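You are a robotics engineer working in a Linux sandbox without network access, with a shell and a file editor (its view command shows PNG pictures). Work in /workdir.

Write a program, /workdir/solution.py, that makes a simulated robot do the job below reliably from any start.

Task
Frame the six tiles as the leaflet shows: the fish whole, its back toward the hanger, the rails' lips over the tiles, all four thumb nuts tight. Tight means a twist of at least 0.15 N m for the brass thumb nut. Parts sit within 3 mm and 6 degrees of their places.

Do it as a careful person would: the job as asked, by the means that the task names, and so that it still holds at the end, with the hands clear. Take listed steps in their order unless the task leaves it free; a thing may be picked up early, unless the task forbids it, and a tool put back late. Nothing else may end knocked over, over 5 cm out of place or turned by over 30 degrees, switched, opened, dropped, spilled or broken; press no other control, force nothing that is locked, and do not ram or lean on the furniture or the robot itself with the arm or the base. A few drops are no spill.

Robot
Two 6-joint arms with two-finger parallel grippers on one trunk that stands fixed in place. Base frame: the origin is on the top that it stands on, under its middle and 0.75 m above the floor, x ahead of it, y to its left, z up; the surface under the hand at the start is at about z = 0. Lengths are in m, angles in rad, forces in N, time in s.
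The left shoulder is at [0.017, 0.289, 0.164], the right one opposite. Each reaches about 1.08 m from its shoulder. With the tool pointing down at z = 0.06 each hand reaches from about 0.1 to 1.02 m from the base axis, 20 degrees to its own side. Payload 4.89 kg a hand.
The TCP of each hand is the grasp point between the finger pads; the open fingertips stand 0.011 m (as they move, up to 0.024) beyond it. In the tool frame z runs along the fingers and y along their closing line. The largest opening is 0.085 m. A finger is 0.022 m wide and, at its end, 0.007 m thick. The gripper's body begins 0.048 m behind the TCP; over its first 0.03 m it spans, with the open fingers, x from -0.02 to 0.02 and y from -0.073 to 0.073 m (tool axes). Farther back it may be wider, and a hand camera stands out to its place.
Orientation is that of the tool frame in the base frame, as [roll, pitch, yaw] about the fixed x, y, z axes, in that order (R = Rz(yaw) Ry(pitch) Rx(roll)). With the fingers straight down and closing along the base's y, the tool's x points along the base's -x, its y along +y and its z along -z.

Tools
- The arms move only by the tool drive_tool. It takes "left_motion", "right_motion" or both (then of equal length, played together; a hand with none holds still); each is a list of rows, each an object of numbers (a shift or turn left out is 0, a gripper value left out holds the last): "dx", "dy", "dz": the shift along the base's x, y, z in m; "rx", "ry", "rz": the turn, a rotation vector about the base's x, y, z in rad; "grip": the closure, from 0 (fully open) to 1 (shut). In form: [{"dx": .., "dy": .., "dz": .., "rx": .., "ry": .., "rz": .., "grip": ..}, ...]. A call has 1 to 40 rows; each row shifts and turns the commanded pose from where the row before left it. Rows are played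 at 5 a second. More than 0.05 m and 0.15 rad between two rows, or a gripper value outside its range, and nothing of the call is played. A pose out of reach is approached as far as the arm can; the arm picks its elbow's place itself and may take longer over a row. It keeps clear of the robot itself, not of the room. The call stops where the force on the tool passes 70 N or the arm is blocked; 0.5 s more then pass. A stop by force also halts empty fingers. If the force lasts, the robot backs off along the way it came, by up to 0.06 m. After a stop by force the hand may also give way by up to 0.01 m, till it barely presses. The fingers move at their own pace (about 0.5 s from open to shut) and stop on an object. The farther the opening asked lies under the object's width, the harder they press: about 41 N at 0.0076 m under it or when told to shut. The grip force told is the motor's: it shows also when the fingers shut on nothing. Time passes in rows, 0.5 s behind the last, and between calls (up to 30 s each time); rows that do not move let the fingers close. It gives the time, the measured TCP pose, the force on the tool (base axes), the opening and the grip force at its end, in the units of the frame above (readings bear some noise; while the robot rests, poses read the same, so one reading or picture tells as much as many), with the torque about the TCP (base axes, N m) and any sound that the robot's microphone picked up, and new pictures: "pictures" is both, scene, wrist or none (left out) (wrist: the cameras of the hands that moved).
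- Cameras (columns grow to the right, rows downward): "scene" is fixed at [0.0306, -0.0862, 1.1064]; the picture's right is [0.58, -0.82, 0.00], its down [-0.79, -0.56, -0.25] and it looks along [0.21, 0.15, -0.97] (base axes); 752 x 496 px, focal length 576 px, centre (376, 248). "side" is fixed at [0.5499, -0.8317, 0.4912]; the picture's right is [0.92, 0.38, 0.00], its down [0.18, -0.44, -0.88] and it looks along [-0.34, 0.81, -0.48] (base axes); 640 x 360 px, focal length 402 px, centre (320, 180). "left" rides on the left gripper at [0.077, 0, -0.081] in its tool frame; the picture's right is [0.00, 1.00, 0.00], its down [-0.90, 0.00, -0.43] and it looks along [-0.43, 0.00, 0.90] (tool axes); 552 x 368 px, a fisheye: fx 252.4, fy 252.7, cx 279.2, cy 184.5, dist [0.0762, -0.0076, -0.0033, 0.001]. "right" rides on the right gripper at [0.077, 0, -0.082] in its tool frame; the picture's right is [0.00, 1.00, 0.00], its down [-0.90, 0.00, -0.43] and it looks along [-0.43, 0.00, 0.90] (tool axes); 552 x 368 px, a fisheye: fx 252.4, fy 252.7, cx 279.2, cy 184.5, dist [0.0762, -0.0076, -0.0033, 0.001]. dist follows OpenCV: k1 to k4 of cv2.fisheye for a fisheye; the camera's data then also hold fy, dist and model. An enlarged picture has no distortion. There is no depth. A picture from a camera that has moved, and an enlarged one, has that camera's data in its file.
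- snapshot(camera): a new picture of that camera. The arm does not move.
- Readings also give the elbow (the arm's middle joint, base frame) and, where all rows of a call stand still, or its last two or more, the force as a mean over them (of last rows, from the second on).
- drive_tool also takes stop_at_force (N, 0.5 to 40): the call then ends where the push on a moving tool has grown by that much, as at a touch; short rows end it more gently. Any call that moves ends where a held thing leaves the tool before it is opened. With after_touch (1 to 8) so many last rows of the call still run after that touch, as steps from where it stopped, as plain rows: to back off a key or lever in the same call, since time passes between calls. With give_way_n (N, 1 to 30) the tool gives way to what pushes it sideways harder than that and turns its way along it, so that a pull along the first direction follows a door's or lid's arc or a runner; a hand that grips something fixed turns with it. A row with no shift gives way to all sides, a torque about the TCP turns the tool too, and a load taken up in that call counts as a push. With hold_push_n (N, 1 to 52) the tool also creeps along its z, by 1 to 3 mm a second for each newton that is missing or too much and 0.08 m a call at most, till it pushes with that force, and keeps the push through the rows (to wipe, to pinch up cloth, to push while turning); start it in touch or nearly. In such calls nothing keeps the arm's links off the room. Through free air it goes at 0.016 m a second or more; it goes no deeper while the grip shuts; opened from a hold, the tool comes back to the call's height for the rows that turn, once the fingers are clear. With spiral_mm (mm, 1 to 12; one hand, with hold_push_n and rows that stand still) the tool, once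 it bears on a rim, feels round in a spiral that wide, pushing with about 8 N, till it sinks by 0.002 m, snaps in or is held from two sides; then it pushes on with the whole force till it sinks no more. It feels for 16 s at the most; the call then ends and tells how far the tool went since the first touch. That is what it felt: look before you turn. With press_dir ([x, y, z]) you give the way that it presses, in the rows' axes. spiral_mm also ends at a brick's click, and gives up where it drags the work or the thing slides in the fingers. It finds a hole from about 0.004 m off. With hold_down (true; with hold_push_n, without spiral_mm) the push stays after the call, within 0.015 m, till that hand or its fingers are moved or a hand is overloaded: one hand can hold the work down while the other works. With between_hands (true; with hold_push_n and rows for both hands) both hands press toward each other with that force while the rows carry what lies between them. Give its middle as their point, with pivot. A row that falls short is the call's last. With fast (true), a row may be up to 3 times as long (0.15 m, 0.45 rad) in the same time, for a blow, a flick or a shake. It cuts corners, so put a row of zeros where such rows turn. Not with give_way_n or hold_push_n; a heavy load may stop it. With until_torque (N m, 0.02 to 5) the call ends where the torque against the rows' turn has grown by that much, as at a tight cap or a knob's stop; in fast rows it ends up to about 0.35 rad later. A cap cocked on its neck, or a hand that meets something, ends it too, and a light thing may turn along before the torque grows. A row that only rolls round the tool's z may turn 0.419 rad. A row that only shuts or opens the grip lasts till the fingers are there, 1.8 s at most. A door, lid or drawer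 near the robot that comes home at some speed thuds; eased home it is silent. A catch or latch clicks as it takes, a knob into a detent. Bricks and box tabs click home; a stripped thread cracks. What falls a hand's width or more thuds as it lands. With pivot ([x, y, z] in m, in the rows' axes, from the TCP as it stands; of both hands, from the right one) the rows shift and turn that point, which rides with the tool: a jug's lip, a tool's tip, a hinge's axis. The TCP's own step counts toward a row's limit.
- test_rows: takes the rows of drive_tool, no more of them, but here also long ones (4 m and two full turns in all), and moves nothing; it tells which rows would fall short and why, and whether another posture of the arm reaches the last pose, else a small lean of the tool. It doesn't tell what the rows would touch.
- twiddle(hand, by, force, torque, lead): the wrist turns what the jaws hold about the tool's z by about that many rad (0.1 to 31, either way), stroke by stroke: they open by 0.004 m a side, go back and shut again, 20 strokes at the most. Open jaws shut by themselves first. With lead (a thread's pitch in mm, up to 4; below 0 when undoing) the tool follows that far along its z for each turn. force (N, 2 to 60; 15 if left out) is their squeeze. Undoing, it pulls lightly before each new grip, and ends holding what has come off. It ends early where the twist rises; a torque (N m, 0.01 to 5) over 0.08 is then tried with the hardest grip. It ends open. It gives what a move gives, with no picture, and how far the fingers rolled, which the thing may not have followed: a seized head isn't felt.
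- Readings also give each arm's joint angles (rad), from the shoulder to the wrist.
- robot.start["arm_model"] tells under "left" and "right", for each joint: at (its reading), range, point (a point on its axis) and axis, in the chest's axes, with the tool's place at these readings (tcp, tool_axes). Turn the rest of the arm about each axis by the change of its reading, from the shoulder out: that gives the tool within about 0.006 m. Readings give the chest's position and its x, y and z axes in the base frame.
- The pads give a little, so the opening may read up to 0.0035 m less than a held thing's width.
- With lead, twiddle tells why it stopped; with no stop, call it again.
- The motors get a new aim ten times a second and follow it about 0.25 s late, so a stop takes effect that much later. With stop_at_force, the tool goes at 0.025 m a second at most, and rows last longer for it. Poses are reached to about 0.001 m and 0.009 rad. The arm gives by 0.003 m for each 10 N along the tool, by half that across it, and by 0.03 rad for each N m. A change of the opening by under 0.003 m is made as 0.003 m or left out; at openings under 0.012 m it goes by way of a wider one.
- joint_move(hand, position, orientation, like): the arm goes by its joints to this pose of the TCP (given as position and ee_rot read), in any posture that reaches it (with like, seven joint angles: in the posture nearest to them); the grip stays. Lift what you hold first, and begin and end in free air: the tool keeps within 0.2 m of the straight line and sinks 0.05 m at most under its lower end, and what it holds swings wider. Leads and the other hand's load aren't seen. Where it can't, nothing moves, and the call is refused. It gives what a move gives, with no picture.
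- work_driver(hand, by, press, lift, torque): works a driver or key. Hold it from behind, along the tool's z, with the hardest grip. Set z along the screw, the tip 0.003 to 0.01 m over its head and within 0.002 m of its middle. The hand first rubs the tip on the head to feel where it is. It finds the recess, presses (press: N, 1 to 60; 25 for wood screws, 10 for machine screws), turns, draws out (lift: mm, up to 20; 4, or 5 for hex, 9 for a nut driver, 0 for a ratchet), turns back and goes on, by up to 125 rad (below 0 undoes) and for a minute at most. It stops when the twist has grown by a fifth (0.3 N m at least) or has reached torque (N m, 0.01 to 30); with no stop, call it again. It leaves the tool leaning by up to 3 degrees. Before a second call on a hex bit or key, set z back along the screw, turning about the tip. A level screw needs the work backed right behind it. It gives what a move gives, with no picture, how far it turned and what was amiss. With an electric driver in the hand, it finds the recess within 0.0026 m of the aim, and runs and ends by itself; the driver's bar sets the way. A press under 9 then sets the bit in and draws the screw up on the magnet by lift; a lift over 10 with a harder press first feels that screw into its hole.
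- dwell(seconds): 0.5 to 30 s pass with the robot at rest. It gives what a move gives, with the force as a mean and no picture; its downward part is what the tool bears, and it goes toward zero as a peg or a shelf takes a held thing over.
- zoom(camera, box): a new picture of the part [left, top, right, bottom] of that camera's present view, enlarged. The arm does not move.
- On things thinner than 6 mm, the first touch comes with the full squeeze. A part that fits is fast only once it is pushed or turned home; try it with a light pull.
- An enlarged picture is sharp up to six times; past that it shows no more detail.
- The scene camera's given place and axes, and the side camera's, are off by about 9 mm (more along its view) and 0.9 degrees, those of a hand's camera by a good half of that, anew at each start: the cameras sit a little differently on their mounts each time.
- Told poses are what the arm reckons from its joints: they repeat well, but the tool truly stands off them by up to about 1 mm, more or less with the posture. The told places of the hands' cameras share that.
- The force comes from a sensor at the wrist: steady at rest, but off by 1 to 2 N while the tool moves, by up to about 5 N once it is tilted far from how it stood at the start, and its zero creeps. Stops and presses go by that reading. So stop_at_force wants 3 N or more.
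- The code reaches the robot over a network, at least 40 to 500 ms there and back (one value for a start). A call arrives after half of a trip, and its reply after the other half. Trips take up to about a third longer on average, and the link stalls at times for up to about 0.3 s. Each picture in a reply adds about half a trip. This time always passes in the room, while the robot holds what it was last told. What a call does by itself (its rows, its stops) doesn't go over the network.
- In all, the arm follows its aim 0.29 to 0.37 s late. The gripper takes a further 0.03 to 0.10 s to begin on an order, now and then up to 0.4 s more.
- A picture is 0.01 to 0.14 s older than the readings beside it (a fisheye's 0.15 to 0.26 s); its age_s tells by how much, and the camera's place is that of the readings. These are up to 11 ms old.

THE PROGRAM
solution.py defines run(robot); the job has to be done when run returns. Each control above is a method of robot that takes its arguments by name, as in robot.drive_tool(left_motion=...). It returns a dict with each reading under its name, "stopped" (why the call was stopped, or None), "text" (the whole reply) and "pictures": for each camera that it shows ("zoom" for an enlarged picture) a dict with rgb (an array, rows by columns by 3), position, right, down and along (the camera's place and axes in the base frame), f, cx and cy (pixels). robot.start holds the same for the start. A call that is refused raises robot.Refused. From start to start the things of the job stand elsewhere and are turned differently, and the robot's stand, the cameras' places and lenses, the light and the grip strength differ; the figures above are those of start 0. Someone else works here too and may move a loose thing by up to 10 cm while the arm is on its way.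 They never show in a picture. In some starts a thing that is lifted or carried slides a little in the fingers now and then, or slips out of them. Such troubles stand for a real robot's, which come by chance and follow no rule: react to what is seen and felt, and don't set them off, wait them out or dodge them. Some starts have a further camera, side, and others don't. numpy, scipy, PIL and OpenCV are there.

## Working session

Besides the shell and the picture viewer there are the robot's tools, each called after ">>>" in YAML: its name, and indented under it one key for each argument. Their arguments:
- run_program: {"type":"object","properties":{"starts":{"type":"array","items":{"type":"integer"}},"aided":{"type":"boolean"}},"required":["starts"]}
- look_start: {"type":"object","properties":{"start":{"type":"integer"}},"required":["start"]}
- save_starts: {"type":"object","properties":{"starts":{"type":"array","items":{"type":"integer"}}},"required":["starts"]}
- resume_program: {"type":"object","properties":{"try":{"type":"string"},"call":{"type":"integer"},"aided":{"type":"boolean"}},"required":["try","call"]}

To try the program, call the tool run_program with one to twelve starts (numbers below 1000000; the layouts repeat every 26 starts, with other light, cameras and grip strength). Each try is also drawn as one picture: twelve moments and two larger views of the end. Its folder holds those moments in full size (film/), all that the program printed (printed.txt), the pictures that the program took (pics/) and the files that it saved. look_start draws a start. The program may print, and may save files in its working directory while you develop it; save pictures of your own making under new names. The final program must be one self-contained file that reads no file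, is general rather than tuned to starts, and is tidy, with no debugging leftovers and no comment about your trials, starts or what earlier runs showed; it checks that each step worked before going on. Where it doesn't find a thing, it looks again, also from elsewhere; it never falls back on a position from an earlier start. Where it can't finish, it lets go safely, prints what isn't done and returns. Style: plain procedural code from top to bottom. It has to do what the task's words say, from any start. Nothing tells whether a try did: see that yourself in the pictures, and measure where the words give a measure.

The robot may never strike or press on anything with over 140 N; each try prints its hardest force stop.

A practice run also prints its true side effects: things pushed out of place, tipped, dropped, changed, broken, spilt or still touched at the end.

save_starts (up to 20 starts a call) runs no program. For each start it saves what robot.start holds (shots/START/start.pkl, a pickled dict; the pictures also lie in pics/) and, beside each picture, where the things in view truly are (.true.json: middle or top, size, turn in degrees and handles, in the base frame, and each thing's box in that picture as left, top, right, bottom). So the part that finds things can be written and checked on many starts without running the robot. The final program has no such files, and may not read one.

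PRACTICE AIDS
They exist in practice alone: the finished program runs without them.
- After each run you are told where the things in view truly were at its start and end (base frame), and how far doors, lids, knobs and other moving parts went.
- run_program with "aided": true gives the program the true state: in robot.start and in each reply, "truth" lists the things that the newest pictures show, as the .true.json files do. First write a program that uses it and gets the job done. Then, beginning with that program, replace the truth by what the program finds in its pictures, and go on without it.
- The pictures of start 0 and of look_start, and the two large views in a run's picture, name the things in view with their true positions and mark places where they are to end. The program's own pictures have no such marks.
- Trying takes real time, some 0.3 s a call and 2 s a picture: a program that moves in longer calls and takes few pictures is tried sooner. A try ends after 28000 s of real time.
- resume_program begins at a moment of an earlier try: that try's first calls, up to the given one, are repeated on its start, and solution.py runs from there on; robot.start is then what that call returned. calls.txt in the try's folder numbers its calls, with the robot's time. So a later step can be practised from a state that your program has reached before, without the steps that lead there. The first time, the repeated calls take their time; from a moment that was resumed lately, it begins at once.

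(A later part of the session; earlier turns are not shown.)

```bash
cd /workdir; cat src/30_fit.py src/35_find.py
```

```text
# ---------------------------------------------------------------- pictures

def camera_pose(picture):
    pose = np.eye(4)
    axes = np.stack([picture["right"], picture["down"], picture["along"]], axis=1)
    pose[:3, :3] = Rotation.from_matrix(axes).as_matrix()
    pose[:3, 3] = picture["position"]
    return pose


def make_view(picture, correction, blockers=()):
    """A picture with its corrected camera pose and the (pose, shape) pairs that may hide things in it."""
    return {"rgb": picture["rgb"], "pose": camera_pose(picture) @ correction, "dist": picture.get("dist"),
            "f": np.array([picture["f"], picture.get("fy", picture["f"])]),
            "centre": np.array([picture["cx"], picture["cy"]]) - PIXEL_CENTRE, "blockers": list(blockers),
            "log": np.log(picture["rgb"].astype(np.float32) + 25.0)}


def pixels(view, points):
    """Where points, given in the camera's frame, show in the picture."""
    flat, depth = points[..., :2], points[..., 2]
    if view["dist"] is None:
        return view["centre"] + view["f"] * flat / np.maximum(depth, 1e-3)[..., None]
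    radius = np.maximum(np.linalg.norm(flat, axis=-1), 1e-9)
    angle = np.minimum(np.arctan2(radius, depth), 1.5)
    bent = angle * np.polyval([*view["dist"][::-1], 1.0], angle ** 2)
    return view["centre"] + view["f"] * flat * (bent / radius)[..., None]


def project(view, points):
    return pixels(view, moved(inv(view["pose"]), points))


def in_picture(view, uv, border=3):
    height, width = view["rgb"].shape[:2]
    inside = ((uv >= border) & (uv < [width - 1 - border, height - 1 - border])).all(axis=-1)
    if view["dist"] is not None:
        inside &= np.linalg.norm((uv - view["centre"]) / view["f"], axis=-1) < FISHEYE_RIM
    return inside


def sample(image, uv):
    uv = np.asarray(uv, np.float32)
    return cv2.remap(image, uv[..., 0], uv[..., 1], cv2.INTER_LINEAR, borderMode=cv2.BORDER_REPLICATE)


def hidden(points, eye, solids):
    """Which points the solids hide from the eye; all in the base frame."""
    result = np.zeros(len(points), bool)
    for pose, shape in solids:
        start = moved(inv(pose), points)
        ray = moved(inv(pose), eye) - start
        ray[np.abs(ray) < 1e-9] = 1e-9
        length = np.linalg.norm(ray, axis=1)
        for low, high in shape["boxes"]:
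            a, b = (low - start) / ray, (high - start) / ray
            enter, leave = np.minimum(a, b).max(axis=1), np.maximum(a, b).min(axis=1)
            result |= (np.minimum(leave, 1) - np.maximum(enter, 0)) * length > 0.3 * MM
        for x, y, radius, bottom, top in shape["posts"]:
            offset = start[:, :2] - (x, y)
            square = (ray[:, :2] ** 2).sum(axis=1)
            middle = -(offset * ray[:, :2]).sum(axis=1) / square
            half = np.sqrt(np.maximum(middle ** 2 - ((offset ** 2).sum(axis=1) - (0.97 * radius) ** 2) / square, 0))
            a, b = (bottom - start[:, 2]) / ray[:, 2], (top - start[:, 2]) / ray[:, 2]
            enter = np.maximum(np.maximum(middle - half, np.minimum(a, b)), 0)
            leave = np.minimum(np.minimum(middle + half, np.maximum(a, b)), 1)
            result |= (leave - enter) * length > 0.3 * MM
    return result


def seen(view, points, solids=()):
    return (in_picture(view, project(view, points))
            & ~hidden(points, view["pose"][:3, 3], view["blockers"] + list(solids)))


# ---------------------------------------------------------------- fitting a shape's edges to pictures

def points_along(lines, rings, thinning=1):
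    """Points on rings and on lines, given as (start, end, spacing, whether a rib); their directions; which are ribs."""
    points, directions, ribs = [], [], []
    for a, b, spacing, rib in lines:
        length = np.linalg.norm(b - a)
        count = max(2 // thinning, 1, int(length / spacing))
        points.append(a + np.outer((np.arange(count) + 0.5) / count, b - a))
        directions.append(np.tile((b - a) / length, (count, 1)))
        ribs.append(np.full(count, rib))
    for x, y, z, radius, count in rings:
        angle = np.linspace(0, 2 * np.pi, count // thinning, endpoint=False)
        points.append(np.stack([x + radius * np.cos(angle), y + radius * np.sin(angle), z + 0 * angle], axis=1))
        directions.append(np.stack([-np.sin(angle), np.cos(angle), 0 * angle], axis=1))
        ribs.append(np.zeros(len(angle), bool))
    return np.vstack(points), np.vstack(directions), np.concatenate(ribs)


def edge_samples(view, shape, pose):
    """Points on the shape's visible edges, the edges' directions and which of them are thin ribs."""
    eye = moved(inv(pose), view["pose"][:3, 3])
    lines = [(a, b, 3 * MM, False) for a, b in shape["lines"]] + [(a, b, 3 * MM, True) for a, b in shape["ribs"]]
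    for x, y, radius, bottom, top in shape["posts"]:
        away = np.hypot(eye[0] - x, eye[1] - y)
        for side in (-1, 1) if away > 0.02 else ():
            angle = np.arctan2(eye[1] - y, eye[0] - x) + side * np.arccos(radius / away)
            foot = [x + radius * np.cos(angle), y + radius * np.sin(angle)]
            lines.append((np.array([*foot, bottom]), np.array([*foot, top]), 1.2 * MM, False))
    points, directions, ribs = points_along(lines, shape["rings"])
    keep = seen(view, moved(pose, points), [(pose, shape)])
    return points[keep], directions[keep], ribs[keep]


def edge_profiles(view, to_camera, points, directions, ribs, reach):
    """The edge strength along each sample's normal, up to reach (m) to either side."""
    in_camera = moved(to_camera, points)
    uv = pixels(view, in_camera)
    along = pixels(view, moved(to_camera, points + 0.1 * MM * directions)) - uv
    along /= np.maximum(np.linalg.norm(along, axis=1, keepdims=True), 1e-9)
    normal = along[:, ::-1] * [-1, 1]
    scale = view["f"][0] / np.linalg.norm(in_camera, axis=1) * MM
    unit = max(1.0, 0.15 * np.median(scale))
    half = int(np.ceil(2 * reach / MM * np.median(scale) / unit)) + 10
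    offsets = np.arange(-half, half + 1) * unit / 2
    spots = uv[:, None] + offsets[None, :, None] * normal[:, None]
    colours = np.mean([sample(view["log"], spots + t * unit * along[:, None]) for t in (-2, -1, 0, 1, 2)], axis=0)
    strength = np.linalg.norm(gaussian_filter1d(colours, 1.6, axis=1, order=1), axis=2) * 2
    if ribs.any():
        width = max(2.0, 1.8 * np.median(scale) / unit)
        grey = colours[ribs, :, 2] - colours[ribs, :, 0]
        strength[ribs] = np.maximum(-gaussian_filter1d(grey, width, axis=1, order=2), 0) * width ** 2
    return {"uv": uv, "normal": normal, "scale": scale, "offsets": offsets, "strength": strength, "unit": unit}


def nearest_edges(profiles, reach):
    """For each sample the offset (pixels) of the best edge near it, and that edge's strength."""
    strength, offsets = profiles["strength"], profiles["offsets"]
    before, middle, after = strength[:, :-2], strength[:, 1:-1], strength[:, 2:]
    spread = np.maximum(reach / MM * profiles["scale"], 1.2)[:, None]
    peaks = np.where((middle >= before) & (middle > after), middle, 0)
    best = (np.sqrt(peaks) * np.exp(-(offsets[1:-1] / spread) ** 2)).argmax(axis=1)
    row = np.arange(len(best))
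    bend = np.minimum(before[row, best] - 2 * middle[row, best] + after[row, best], -1e-9)
    shift = np.clip(0.5 * (before[row, best] - after[row, best]) / bend, -0.5, 0.5)
    return offsets[best + 1] + shift * (offsets[1] - offsets[0]), peaks[row, best]


def fit_edges(views, shape, place, spreads, reaches=REACHES):
    """Finds the numbers x for which place(x, view), the shape's pose, lays its edges on those in the views.

    Spreads tell how far each number is expected to lie from zero. Gives x and the share of edges that were met:
    of those along the shape or those across it, whichever is less, and the stricter the smaller the last reach is.
    """
    spreads = np.asarray(spreads, float)
    x = np.zeros(len(spreads))
    share = 0.0
    for reach in reaches:
        slopes, misses, trusts, tolerances, ways = [], [], [], [], []
        for view in views:
            points, directions, ribs = edge_samples(view, shape, place(x, view))
            if len(points) < 8:
                continue
            from_base = inv(view["pose"])
            profiles = edge_profiles(view, from_base @ place(x, view), points, directions, ribs, 2 * reach * MM)
            offset, strength = nearest_edges(profiles, reach * MM)
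            shifted = [pixels(view, moved(from_base @ place(x + step, view), points)) for step in 1e-5 * np.eye(len(x))]
            slope = ((np.array(shifted) - profiles["uv"]) * profiles["normal"]).sum(axis=2).T / 1e-5
            slopes.append(slope / profiles["scale"][:, None])
            misses.append(offset / profiles["scale"])
            trusts.append(np.clip((strength - 0.012) / 0.03, 0, 1))
            tolerances.append(np.maximum(0.75 * reach, 0.8 / profiles["scale"]))
            ways.append(directions[:, :2] ** 2 + directions[:, 2:] ** 2)
        if not slopes:
            return x, 0.0
        slope, miss, trust, tolerance, way = (np.concatenate(a) for a in (slopes, misses, trusts, tolerances, ways))
        step = np.zeros(len(x))
        for _ in range(6):
            weight = trust / (1 + ((miss - slope @ step) / (0.4 * max(reach, 0.5))) ** 2) ** 2 / EDGE_NOISE ** 2
            normal = slope.T @ (slope * weight[:, None]) + np.diag(spreads ** -2)
            step = np.linalg.solve(normal, slope.T @ (weight * miss) - x / spreads ** 2)
        x = x + step
        met = (np.abs(miss - slope @ step) < tolerance) * np.minimum(2 * trust, 1)
        share = float(((met @ way + 8 * met.mean()) / (way.sum(axis=0) + 8)).min())
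    return x, share


def search_edges(views, shape, pose, reach, turn):
    """The pose, up to reach (m) and turn (rad) from the given one, at which the shape's edges meet most contrast."""
    size = max(np.abs(np.array(shape["outline"])).max(), 0.01)
    grid = reach / 7
    shifts = np.linspace(-reach, reach, 15)
    turns = np.linspace(-turn, turn, 2 * min(int(np.ceil(turn * size / grid)), 6) + 1)
    steps = np.stack(np.meshgrid(shifts, shifts, turns), axis=-1).reshape(-1, 3)
    score = np.zeros(len(steps))
    for view in views:
        points, directions, ribs = edge_samples(view, shape, pose)
        if len(points) < 8:
            continue
        to_camera = inv(view["pose"]) @ pose
        profiles = edge_profiles(view, to_camera, points, directions, ribs, 1.5 * reach + turn * size)
        spacing = profiles["unit"] / 2
        blur = max(0.4 * grid / MM * np.median(profiles["scale"]) / spacing, 0.5)
        strength = gaussian_filter1d(np.minimum(profiles["strength"], 0.1), blur, axis=1)
        shifted = [pixels(view, moved(to_camera @ pose_at(a, b, 0, c), points)) for a, b, c in 1e-5 * np.eye(3)]
        slope = ((np.array(shifted) - profiles["uv"]) * profiles["normal"]).sum(axis=2) / 1e-5
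        index = np.rint((steps @ slope - profiles["offsets"][0]) / spacing).astype(int)
        score += strength[np.arange(len(points)), np.clip(index, 0, strength.shape[1] - 1)].sum(axis=1)
    x, y, yaw = steps[np.argmax(score - 1e-3 * np.linalg.norm(steps, axis=1))]
    return pose @ pose_at(x, y, 0, yaw)


def fit_pose(views, shape, pose, spreads, reach=0.0, turn=0.0, reaches=REACHES):
    """Refines a pose in all six ways, after a search along the shape's own plane if reach is given."""
    if reach:
        pose = search_edges(views, shape, pose, reach, turn)
    x, share = fit_edges(views, shape, lambda x, view: pose @ small_move(x), spreads, reaches)
    return pose @ small_move(x), share

# ---------------------------------------------------------------- finding things in a picture

def lattice(low, high, step):
    """The middles of the cells that cover a rectangle, as rows along x."""
    xs, ys = (np.arange(a + step / 2, b, step) for a, b in zip(low, high))
    return np.stack(np.meshgrid(xs, ys), axis=-1)


def colours_at(view, pose, flat, z):
    """The log colours at these points of a pose's plane, and which of the points the view shows."""
    points = moved(pose, np.concatenate([flat, np.full((*flat.shape[:-1], 1), z)], axis=-1))
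    shown = seen(view, points.reshape(-1, 3)).reshape(flat.shape[:-1])
    return sample(view["log"], project(view, points)), shown


def from_above(view, area, z):
    """What the view shows of an area, redrawn from straight above: the cells' places, their colours, which are shown."""
    coarse = lattice(*area, 0.01)
    eye = view["pose"][:3, 3]
    steep = np.linalg.norm(coarse - eye[:2], axis=-1) < eye[2] * np.tan(STEEPEST_SLANT)
    coarse = coarse[colours_at(view, np.eye(4), coarse, z)[1] & steep]
    if len(coarse) < 4:
        return None
    flat = lattice(coarse.min(axis=0) - 0.01, coarse.max(axis=0) + 0.01, GRAIN)
    points = np.dstack([flat, np.full(flat.shape[:2], z)])
    quarters = [(x * GRAIN / 4, y * GRAIN / 4, 0) for x, y in product((-1, 1), repeat=2)]
    colours = np.mean([sample(view["log"], project(view, points + quarter)) for quarter in quarters], axis=0)
    return flat, colours, colours_at(view, np.eye(4), flat, z)[1]


def best_matches(flat, field, stencils, count, spacing):
    """The scores and poses at which the stencils, one for each turn, match the field best; none closer than spacing."""
    size = max(len(stencil) for stencil in stencils.values()) // 2
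    room = [fft.next_fast_len(max(n + size, 2 * size + 1)) for n in field.shape]
    spectrum = fft.fft2(field.astype(np.complex64), room)
    scores = [np.roll(fft.ifft2(spectrum * fft.fft2(stencil.astype(np.complex64), room).conj()).real, size, axis=(0, 1))
              [:len(flat), :flat.shape[1]] for stencil in stencils.values()]
    best, turns = np.max(scores, axis=0), np.array(list(stencils))[np.argmax(scores, axis=0)]
    matches = []
    for _ in range(count):
        peak = np.unravel_index(best.argmax(), best.shape)
        matches.append((float(best[peak]), pose_at(*flat[peak], 0, turns[peak])))
        best[np.linalg.norm(flat - flat[peak], axis=-1) < spacing] = -1
    return matches


def edge_field(colours, shown):
    """Each cell's edge direction as a complex number of twice its angle, near 1 in size where the edge is clear."""
    smooth = cv2.GaussianBlur(colours, (0, 0), 0.7)
    field = ((np.gradient(smooth, axis=1) + 1j * np.gradient(smooth, axis=0)) ** 2).sum(axis=2)
    return field * cv2.erode(shown.astype(np.uint8), np.ones((3, 3))) / (np.abs(field) + 0.03 ** 2)


@cache
def outline_stencils(kind):
    """The edge field that a kind's outline makes, for each of its turns."""
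    low, high = SHAPES[kind]["outline"][:, :2] @ [1, 1j]
    half = (high - low) / 2
    if kind == "nut":
        normals = np.exp(2j * np.pi * np.arange(48) / 48)
        points, turns = half.real * normals, [0.0]
    else:
        corners = [half, -half.conjugate(), -half, half.conjugate()]
        sides = [np.linspace(corners[i - 1], corners[i], int(abs(corners[i] - corners[i - 1]) / MM)) for i in range(4)]
        points = np.concatenate(sides)
        normals = np.concatenate([np.full(len(side), 1j ** i) for i, side in enumerate(sides)])
        turns = np.arange(0, np.pi / (2 if kind == "tile" else 1), 1.5 * GRAIN / abs(half))
    size = int(abs(half) / GRAIN) + 1
    stencils = {turn: np.zeros((2 * size + 1, 2 * size + 1), complex) for turn in turns}
    for turn, stencil in stencils.items():
        cells = np.rint(points * np.exp(1j * turn) / GRAIN) + size * (1 + 1j)
        np.add.at(stencil, (cells.imag.astype(int), cells.real.astype(int)), (normals * np.exp(1j * turn)) ** 2 / len(points))
    return stencils


def pattern_of(face):
    """A face without its grain and without the slow shading that glare leaves on it."""
    return cv2.GaussianBlur(face, (0, 0), 1.5) - cv2.GaussianBlur(face, (0, 0), 5)


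@cache
def tile_faces():
    """Each tile's face at one cell a millimetre, cut from the leaflet's picture."""
    def dots(points):
        return np.rint((np.array(points) + [72, 48]) * 8).astype(np.int32)

    picture = np.zeros((96 * 8, 144 * 8, 3), np.uint8)
    corners = {colour: (column * 48 + 48, row * 24 + 24) for colour, (column, row) in TILE_PLACES.items()}
    for colour, (x, y) in corners.items():
        picture[8 * y:8 * (y + 48), 8 * x:8 * (x + 48)] = PAINTS[colour]
    for outline in FISH_FINS + [FISH_BACK + [(x, -y) for x, y in FISH_BACK[::-1]]]:
        cv2.fillPoly(picture, [dots(outline)], PAINTS["white"])
        cv2.polylines(picture, [dots(outline)], True, PAINTS["line"], 7)
    cv2.polylines(picture, [dots(line) for line in FISH_LINES + WEEDS], False, PAINTS["line"], 6)
    for middle, radius, paint in [(spot, 24, "spot") for spot in FISH_SPOTS] + [(FISH_EYE, 31, "line")]:
        cv2.circle(picture, dots(middle).tolist(), radius, PAINTS[paint], -1)
    for middle, radius in BUBBLES:
        cv2.circle(picture, dots(middle).tolist(), int(8 * radius), PAINTS["white"], 7)
    picture = np.log(cv2.resize(picture, (144, 96), interpolation=cv2.INTER_AREA).astype(np.float32) + 25)
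    return {colour: pattern_of(picture[y + 2:y + 46, x + 2:x + 46]) for colour, (x, y) in corners.items()}


def correlation(a, b):
    a, b = a - a.mean(axis=0), b - b.mean(axis=0)
    return float((a * b).sum() / np.sqrt((a * a).sum() * (b * b).sum() + 1e-9))


def fit_flat(view, kind, pose, reach=3 * MM):
    """Refines the pose of a thing that lies flat."""
    turn = 0.0 if kind == "nut" else reach / np.abs(SHAPES[kind]["outline"]).max()
    return fit_pose([view], SHAPES[kind], pose, [reach, reach, 0.7 * MM, 0.004, 0.004, max(turn, 1e-4)], reach, turn)


def stands_out(view, kind, pose, weights, strip):
    """How well a mix of the colours follows a part's silhouette in a strip of its plane."""
    eye, z = view["pose"][:3, 3], SHAPES[kind]["outline"][1, 2] - 2 * MM
    flat = lattice(*np.sort(strip, axis=0), MM)
    colours, shown = colours_at(view, pose, flat, z)
    points = moved(pose, np.c_[flat[shown], np.full(shown.sum(), z)])
    covered = hidden(points + 0.2 * (points - eye), eye, [(pose, SHAPES[kind])])
    return correlation(colours[shown] @ weights, 1.0 * covered) if shown.mean() > 0.5 else 0.0


def read_tile(view, pose):
    face, shown = colours_at(view, pose, lattice([-22 * MM] * 2, [22 * MM] * 2, MM), 10 * MM)
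    if shown.mean() < 0.6:
        return 0.0, None, pose
    face = pattern_of(face)
    match, colour, turn = max((correlation(face[shown], np.rot90(known, -turn)[shown]), colour, turn)
                              for colour, known in tile_faces().items() for turn in range(4))
    return match, colour, pose @ pose_at(yaw=turn * np.pi / 2)


def match_face(view, colour, poses):
    """The pose, up to 12 mm from one of these, at which the view shows this tile's piece of the picture; or None."""
    best, match = None, 0.48
    for pose in poses:
        faces, shown = colours_at(view, pose, lattice([-34 * MM] * 2, [34 * MM] * 2, MM), 10 * MM)
        for x, y in product(range(-12, 13), repeat=2):
            cut = np.s_[y + 12:y + 56, x + 12:x + 56]
            if shown[cut].mean() > 0.5:
                likeness = correlation(pattern_of(faces[cut])[shown[cut]], tile_faces()[colour][shown[cut]])
                if likeness > match:
                    best, match = pose @ pose_at(x * MM, y * MM), likeness
    return best


def read_rail(view, kind, pose):
    ways = [pose @ pose_at(yaw=turn) @ pose_at(0, -GRIPS[kind][0]) for turn in (0, np.pi)]
    pose, share = max((fit_flat(view, kind, way, 7 * MM) for way in ways), key=lambda fit: fit[1])
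    end = SHAPES[kind]["outline"][1, 0]
    ends = [[(side * (end - 0.028), -0.019), (side * (end + 0.012), 0.023)] for side in (-1, 1)]
    return share * min(stands_out(view, kind, pose, [-1, -1, -1], strip) for strip in ends), None, pose


def read_nut(view, pose):
    circle = np.exp(2j * np.pi * np.arange(16) / 16) * [[1.2 * MM], [7 * MM]]
    hole, face = colours_at(view, pose, np.stack([circle.real, circle.imag], axis=-1), 14 * MM)[0].mean(axis=(1, 2))
    return stands_out(view, "nut", pose, [0, 1, -1], [[-0.022] * 2, [0.022] * 2]) * (face - hole > 0.1), None, pose


def read_part(view, kind, pose):
    """Judges what lies at a matched outline: how like that kind it is, its colour, and its pose the right way round."""
    if "rail" in kind:
        return read_rail(view, kind, pose)
    pose = fit_flat(view, kind, pose)[0]
    return read_tile(view, pose) if kind == "tile" else read_nut(view, pose)


def has_hanger(view, pose):
    """Whether there is brass where the hanger of a board at this pose would be, and none to either side of it."""
    patches = [colours_at(view, pose, lattice((x - 0.007, 0.078), (x + 0.007, 0.09), MM), 0.01) for x in (0, -0.035, 0.035)]
    brass = [np.median(colours @ [0, 1, -1]) for colours, _ in patches]
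    return patches[0][1].mean() > 0.5 and brass[0] - np.median(brass[1:]) > 0.15 and brass[0] > max(brass[1:]) + 0.05


def same_way_round(pose):
    """A board's pose, turned by half a turn if that brings it nearer to the one last known."""
    return pose @ pose_at(yaw=np.pi * (abs(yaw_of(inv(cell["board"]) @ pose)) > np.pi / 2))


def find_board(view, area, certainty):
    """The board's pose, by its outline and its brass hanger, or None."""
    plan = from_above(view, area, BOARD_TOP)
    if plan is None:
        return None
    score, pose = best_matches(plan[0], edge_field(*plan[1:]), outline_stencils("board"), 1, 0)[0]
    if score < certainty:
        return None
    hung = [way for way in (pose, pose @ pose_at(yaw=np.pi)) if has_hanger(view, way)]
    if len(hung) == 1:
        return hung[0]
    return None if cell["board"] is None else same_way_round(pose)


def find_leaflet(view):
    """The pose of the leaflet's foot, where a pale sheet rises from the wood, or None."""
    plan = from_above(view, BENCH + [(0.3, 0), (0.05, 0)], 0.0)
    if plan is None:
        return None
    flat, colours, shown = plan
    paleness = np.clip(colours @ [-1, 0, 1] - np.median((colours @ [-1, 0, 1])[shown]), 0, 0.25) * shown / 0.25
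    cells, stencils = lattice([-0.261] * 2, [0.261] * 2, GRAIN), {}
    for turn in np.radians(np.arange(-114, -65, 2)):
        x, y = np.moveaxis(cells @ pose_at(yaw=turn)[:2, :2], -1, 0)
        sheet = (abs(x) < LEAFLET[0] / 2) & (y > 0) & (y < 0.03)
        around = (abs(x) < LEAFLET[0] / 2 + 0.04) & (abs(y) < 0.03) & ~sheet
        stencils[turn] = sheet / sheet.sum() - around / around.sum()
    score, pose = best_matches(flat, paleness, stencils, 1, 0)[0]
    return pose if score > 0.3 else None
```

```bash
cd /workdir; cat src/37_stray.py src/40_motion.py
```

```text
# ---------------------------------------------------------------- finding a part that lies anyhow
# Many poses are tried at once, given as arrays of rotation matrices and of the part's middles.

@cache
def sparse_edges(kind):
    """Points on a part's edges, from its middle; the edges' directions; and which of them show in each of the OUTLOOKS."""
    shape = SHAPES[kind]
    points, directions, _ = points_along([(a, b, 14 * MM, False) for a, b in shape["lines"]], shape["rings"], 4)
    if kind == "nut":
        knurl = points_along([], [(0, 0, 9.5 * MM, 12 * MM, 12)])[0]
        points, directions = np.vstack([points, knurl]), np.vstack([directions, np.tile([0, 0, 1], (12, 1))])
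    middle = shape["outline"].mean(axis=0)
    shown = [~hidden(points, middle + 0.2 * outlook, [(np.eye(4), shape)]) for outlook in OUTLOOKS]
    return np.float32(points - middle), np.float32(directions), np.array(shown)


def evidence(view, kind, place, reach, grain):
    """A view redrawn on the bench round a place: its edge field, weakened at known things' edges, and the kind's tint."""
    flat, known = lattice(*area_round(place, reach), grain), [(cell["board"], assembly())] + solids(cell["parts"])
    blur = 0.3 * grain * view["f"][0] / np.linalg.norm(view["pose"][:3, 3] - place[:3, 3])
    colours, shown = colours_at(dict(view, log=cv2.GaussianBlur(view["log"], (0, 0), blur)), np.eye(4), flat, 0.0)
    eye, explained = view["pose"][:3, 3], np.zeros(shown.shape, np.uint8)
    for pose, shape in known:
        rays = moved(pose, edge_samples(dict(view, blockers=known), shape, pose)[0]) - eye
        for x, y in np.rint((eye[:2] - rays[:, :2] * eye[2] / rays[:, 2:] - flat[0, 0]) / grain).astype(int):
            cv2.circle(explained, (x, y), 1, 1, -1)
    field = edge_field(colours, shown) * (1 - 0.5 * explained)
    tint = np.where(shown, np.clip((colours - np.median(colours[shown], axis=0)) @ TINTS[kind], 0, 1), 0.5)
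    return np.float32(eye), np.float32((eye[:2] - flat[0, 0]) / grain), grain, np.float32(np.dstack([field.real, field.imag, tint]))


def agreement(clues, kind, turns, middles):
    """How well the evidence of several views agrees with a part at each pose; edges of one direction alone count little."""
    points, directions, shown = sparse_edges(kind)
    turns, middles = np.float32(turns), np.float32(middles)
    x, y, z = (turns @ points.T + middles[..., None]).transpose(1, 0, 2)
    dx, dy, dz = (turns @ directions.T).transpose(1, 0, 2)
    met = full = tint = 0.0
    for eye, foot, grain, field in clues:
        weight = shown[(np.einsum("nij,ni->nj", turns, eye - middles) @ OUTLOOKS.T).argmax(axis=1)]
        slant_x, slant_y = (x - eye[0]) / (z - eye[2]), (y - eye[1]) / (z - eye[2])
        cells = np.dstack([foot[0] - slant_x * (eye[2] / grain), foot[1] - slant_y * (eye[2] / grain)])
        found = sample(field, cells)
        way = weight * (dx - slant_x * dz + 1j * (dy - slant_y * dz)) ** 2
        size = np.abs(way) + 1e-6
        match = -(found[..., 0] * way.real + found[..., 1] * way.imag)
        met += match.sum(axis=1) - 0.7 * np.abs((match / size * way).sum(axis=1))
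        full += size.sum(axis=1) - 0.7 * np.abs(way.sum(axis=1))
        tint += sample(field[..., 2], 0.6 * cells[:, ::4] + 0.4 * cells.mean(axis=1, keepdims=True)).mean(axis=1)
    return met / full + 0.4 * tint / len(clues) - 20 * np.maximum(-z.min(axis=1) - 3 * MM, 0)


def fittest(clues, kind, turns, middles, blur):
    """From each row of poses the one that agrees best with the evidence, blurred by that much (m); and their scores."""
    soft = [(eye, foot, grain, cv2.GaussianBlur(field, (0, 0), blur / grain)) for eye, foot, grain, field in clues]
    scores = agreement(soft, kind, turns.reshape(-1, 3, 3), middles.reshape(-1, 3)).reshape(middles.shape[:2])
    best = np.arange(len(scores)), scores.argmax(axis=1)
    return turns[best], middles[best], scores[best]


def climb(clues, kind, turns, middles, first, last):
    """Improves poses by ever smaller random steps, dropping the worst as it goes. Gives the middles' poses, best first."""
    generator, size = np.random.default_rng(0), np.ptp(SHAPES[kind]["outline"], axis=0)
    for step in np.geomspace(first, last, 14):
        shifts, tilts = generator.normal(0, step, (2, len(turns), 30, 3)) * np.linspace(0, 1, 30)[:, None]
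        tilts = Rotation.from_rotvec(tilts.reshape(-1, 3) / np.linalg.norm(size / 2 * (1 - np.eye(3)), axis=1)).as_matrix()
        turns, middles, scores = fittest(clues, kind, turns[:, None] @ tilts.reshape(-1, 30, 3, 3), middles[:, None] + shifts,
                                         0.3 * MM + step / 2)
        kept = np.argsort(-scores)[:int(0.9 * len(scores))]
        turns, middles = turns[kept], middles[kept]
    return [small_move([*middle, *turn]) for middle, turn in zip(middles, Rotation.from_matrix(turns).as_rotvec())]


def distinct(poses, points, spacing):
    """The poses in turn, but for those that put all of the points within spacing of where an earlier one does."""
    taken = []
    for pose in poses:
        if all(np.linalg.norm(moved(pose, points) - earlier, axis=1).max() > spacing for earlier in taken):
            taken.append(moved(pose, points))
            yield pose


def middle_of(kind):
    return pose_at(*SHAPES[kind]["outline"].mean(axis=0))


def known_already(point):
    return from_things(np.r_[point, 0.0], things()) < -3 * MM


def rough_poses(views, kind, place):
    """Where round a place the middle of a part of this kind may lie, the likeliest first, from many poses drawn by lot."""
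    clues = [evidence(view, kind, place, STRAY_REACH + 0.1, GRAIN) for view in views]
    generator, half, seeds = np.random.default_rng(0), np.ptp(SHAPES[kind]["outline"], axis=0) / 2, []
    for spread in (0.1, 0.3, 1.0) * 8:
        tilts = generator.normal(0, spread * np.minimum(0.03 / half[1::-1], 2), (9000, 2))
        turns = Rotation.from_euler("xyz", np.c_[tilts, generator.uniform(0, 2 * np.pi, 9000)]).as_matrix()
        middles = np.c_[place[:2, 3] + generator.normal(0, STRAY_REACH / 3, (9000, 2)),
                        np.abs(turns[:, 2]) @ half + generator.uniform(-3 * MM, FRAME_TOP, 9000)]
        seeds.append(fittest(clues, kind, turns.reshape(25, -1, 3, 3), middles.reshape(25, -1, 3), 3 * MM)[:2])
    poses = climb(clues, kind, *map(np.concatenate, zip(*seeds)), 5 * MM, MM)
    return distinct((pose for pose in poses if not known_already(pose[:3, 3])), [(0, 0, 0)], 0.025)


def exact_pose(views, kind, rough):
    """A part's pose near a rough one of its middle, which may be rolled or turned wrongly; and the share of edges met."""
    shape, generator = SHAPES[kind], np.random.default_rng(0)
    radius = np.linalg.norm(shape["outline"][1, :2])
    clues = [evidence(view, kind, rough, radius + 0.06, MM) for view in views]
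    turns = rough[:3, :3] @ Rotation.from_euler("ZX", list(product((0, np.pi), np.arange(24) * np.pi / 12)) * 12).as_matrix()
    poses = climb(clues, kind, turns, rough[:3, 3] + generator.normal(0, 4 * MM, (len(turns), 3)), 5 * MM, 0.5 * MM)
    marks = [(0, 0, -0.015), (0, 0, 0.015)] if kind == "nut" else outline_corners(shape, inv(middle_of(kind)))
    spreads = [2 * MM] * 3 + [0.15, 2 * MM / radius, 1e-4 if kind == "nut" else 2 * MM / radius]
    return max((fit_pose(views, shape, pose @ inv(middle_of(kind)), spreads) for pose in islice(distinct(poses, marks, 4 * MM), 6)),
               key=lambda fit: fit[1])


def way_up(views, pose, colour):
    """A tile's pose turned to where its face is: the side that shows its piece of the picture, else the less seen one.

    Gives None if it shows another tile's.
    """
    sides = [pose, pose @ small_move([0, 0, 10 * MM, np.pi, 0, 0])]
    facing = [[side[:3, 2] @ (view["pose"][:3, 3] - side[:3, 3]) for view in views] for side in sides]
    reads = [read_tile(view, side) for side, fronts in zip(sides, facing) for view, front in zip(views, fronts) if front > 0.03]
    match, shown, turned = max(reads, key=lambda read: read[0], default=(0.0, None, pose))
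    if match > 0.55:
        return turned if shown == colour else None
    return sides[np.argmin(np.max(facing, axis=1))]

# ---------------------------------------------------------------- moving
# A hand's frame has z up the fingers, y along the closing line and the camera on its -x side.
# A spot is (x, y, z, yaw, lean, roll): the TCP, and the hand's turns about its z (as the wrist is wound), y and x.

def call(name, **arguments):
    reply = getattr(cell["robot"], name)(**arguments)
    cell["moving"] = name == "drive_tool"
    if "left_position" in reply:
        cell["reading"] = reply
    return reply


def hand_pose(hand):
    pose = np.eye(4)
    pose[:3, :3] = Rotation.from_euler("xyz", cell["reading"][hand + "_ee_rot"]).as_matrix() @ TOOL_TO_HAND
    pose[:3, 3] = cell["reading"][hand + "_position"]
    return pose


def spot_at(x=0.0, y=0.0, z=0.0, yaw=0.0, lean=0.0, roll=0.0):
    return np.array([x, y, z, yaw, lean, roll], float)


def pose_of(spot):
    return pose_at(*spot[:4]) @ small_move([0, 0, 0, 0, spot[4], 0]) @ small_move([0, 0, 0, spot[5], 0, 0])


def spot_for(pose, near_yaw):
    return spot_at(*pose[:3, 3], near_yaw + wrapped(yaw_of(pose) - near_yaw), -np.arcsin(pose[2, 0]), np.arctan2(*pose[2, 1:3]))


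def spot_of(hand):
    joints = cell["reading"][hand + "_joint angles"]
    return spot_for(hand_pose(hand), INWARD[hand] * (joints[0] - joints[6]))


def at_height(spot, z):
    """The spot drawn back or pushed on to this height: along the fingers, or more steeply if they lie very flat."""
    along = pose_of(spot)[:3, 2]
    return spot + spot_at(*along[:2] / max(along[2], 0.7), 1) * (z - spot[2])


def drawn_back(spot, distance):
    return spot + spot_at(*pose_of(spot)[:3, 2]) * distance


def gap_of(hand):
    return cell["reading"][hand + "_finger_gap"]


def closure(gap):
    return float(np.clip(1 - gap / FULL_GAP, 0, 1))


def on_grid(step):
    """The arm's aim moves in whole steps, so a move made of whole steps ends nearest to where it should."""
    return np.round(np.asarray(step) / AIM_STEP) * AIM_STEP


def turn_between(start, end):
    return Rotation.from_matrix(end[:3, :3] @ start[:3, :3].T).as_rotvec()


def row_of(shift, turn):
    return dict(zip(("dx", "dy", "dz", "rx", "ry", "rz"), map(float, [*shift, *turn])))


def rows_along(start, spots, pace=0.045, turn_pace=0.14):
    rows, here = [], np.array(start, float)
    for spot in spots:
        step = on_grid(spot - here)
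        count = int(np.ceil(max(np.linalg.norm(step[:3]) / pace, np.hypot(abs(step[3]) + abs(step[5]), step[4]) / turn_pace)))
        for _ in range(count):
            rows.append(row_of(step[:3] / count, turn_between(pose_of(here), pose_of(here + step / count))))
            here += step / count
    return rows


def play(hand, rows, **options):
    """Plays any number of rows. Gives the reason if they were stopped."""
    for first in range(0, len(rows), 40):
        reply = call("drive_tool", **{hand + "_motion": rows[first:first + 40]}, **options)
        if reply["stopped"]:
            return reply["stopped"]
    return None


def move(hand, *spots, gap=None, pace=0.045, **options):
    rows = rows_along(spot_of(hand), spots, pace) or [{}]
    if gap is not None:
        rows[0]["grip"] = closure(gap)
    return play(hand, rows, **options)


def set_gap(hand, gap):
    play(hand, [{"grip": closure(gap)}])


def settle(hand, spot):
    """Brings the hand as near to the spot as its steps allow."""
    for _ in range(3):
        miss = np.r_[spot[:3] - spot_of(hand)[:3], turn_between(hand_pose(hand), pose_of(spot))]
        if (np.abs(miss / AIM_STEP) < [0.6, 0.6, 0.8, 0.8, 0.8, 0.6]).all():
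            return
        miss = on_grid(miss)
        count = int(np.ceil(max(np.linalg.norm(miss[:3]) / 0.015, np.linalg.norm(miss[3:]) / 0.1)))
        if play(hand, [row_of(miss[:3] / count, miss[3:] / count)] * count):
            return


# ---------------------------------------------------------------- looking

def framing(camera, points):
    """The box around these points in the camera's present picture."""
    lens = dict(cell["lens"][camera])
    if camera in HANDS:
        lens["pose"] = hand_pose(camera) @ cell["mount"][camera]
    lens["pose"] = lens["pose"] @ cell["correction"][camera]
    uv = project(lens, points)
    size = np.array(lens["rgb"].shape[1::-1])
    low = np.clip(uv.min(axis=0) - 4, 0, size - 30)
    high = np.clip(uv.max(axis=0) + 4, low + 30, size)
    return [int(n) for n in (*low, *high)]


def view_from(camera, picture, load):
    if camera not in HANDS:
        return make_view(picture, cell["correction"][camera])
    hand = camera_pose(picture) @ inv(cell["mount"][camera])
    blockers = [(hand, gripper_shape(gap_of(camera)))] + ([(hand @ load[1], load[0])] if load else [])
    view = make_view(picture, cell["correction"][camera], blockers)
    view["hand"] = hand
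    return view


def look(camera, points=None, load=None):
    """A new view, once the arms are at rest: enlarged on these points, or else the whole picture."""
    if cell["moving"]:
        call("dwell", seconds=0.5)
    if points is None:
        return view_from(camera, call("snapshot", camera=camera)["pictures"][camera], load)
    return view_from(camera, call("zoom", camera=camera, box=framing(camera, points))["pictures"]["zoom"], load)


def begin(robot):
    cell.clear()
    cell.update(robot=robot, reading=robot.start, lens={}, mount={}, correction={}, hands=[], parts=[], board=None,
                leaflet=None, moving=False, failures=[], steps=leaflet_steps(), mislaid=None, mishap=False,
                attempts=0, searches=0)
    for camera, picture in robot.start["pictures"].items():
        cell["lens"][camera] = make_view(picture, np.eye(4))
        cell["correction"][camera] = np.eye(4)
    for hand in HANDS:
        cell["mount"][hand] = inv(hand_pose(hand)) @ cell["lens"][hand]["pose"]
```

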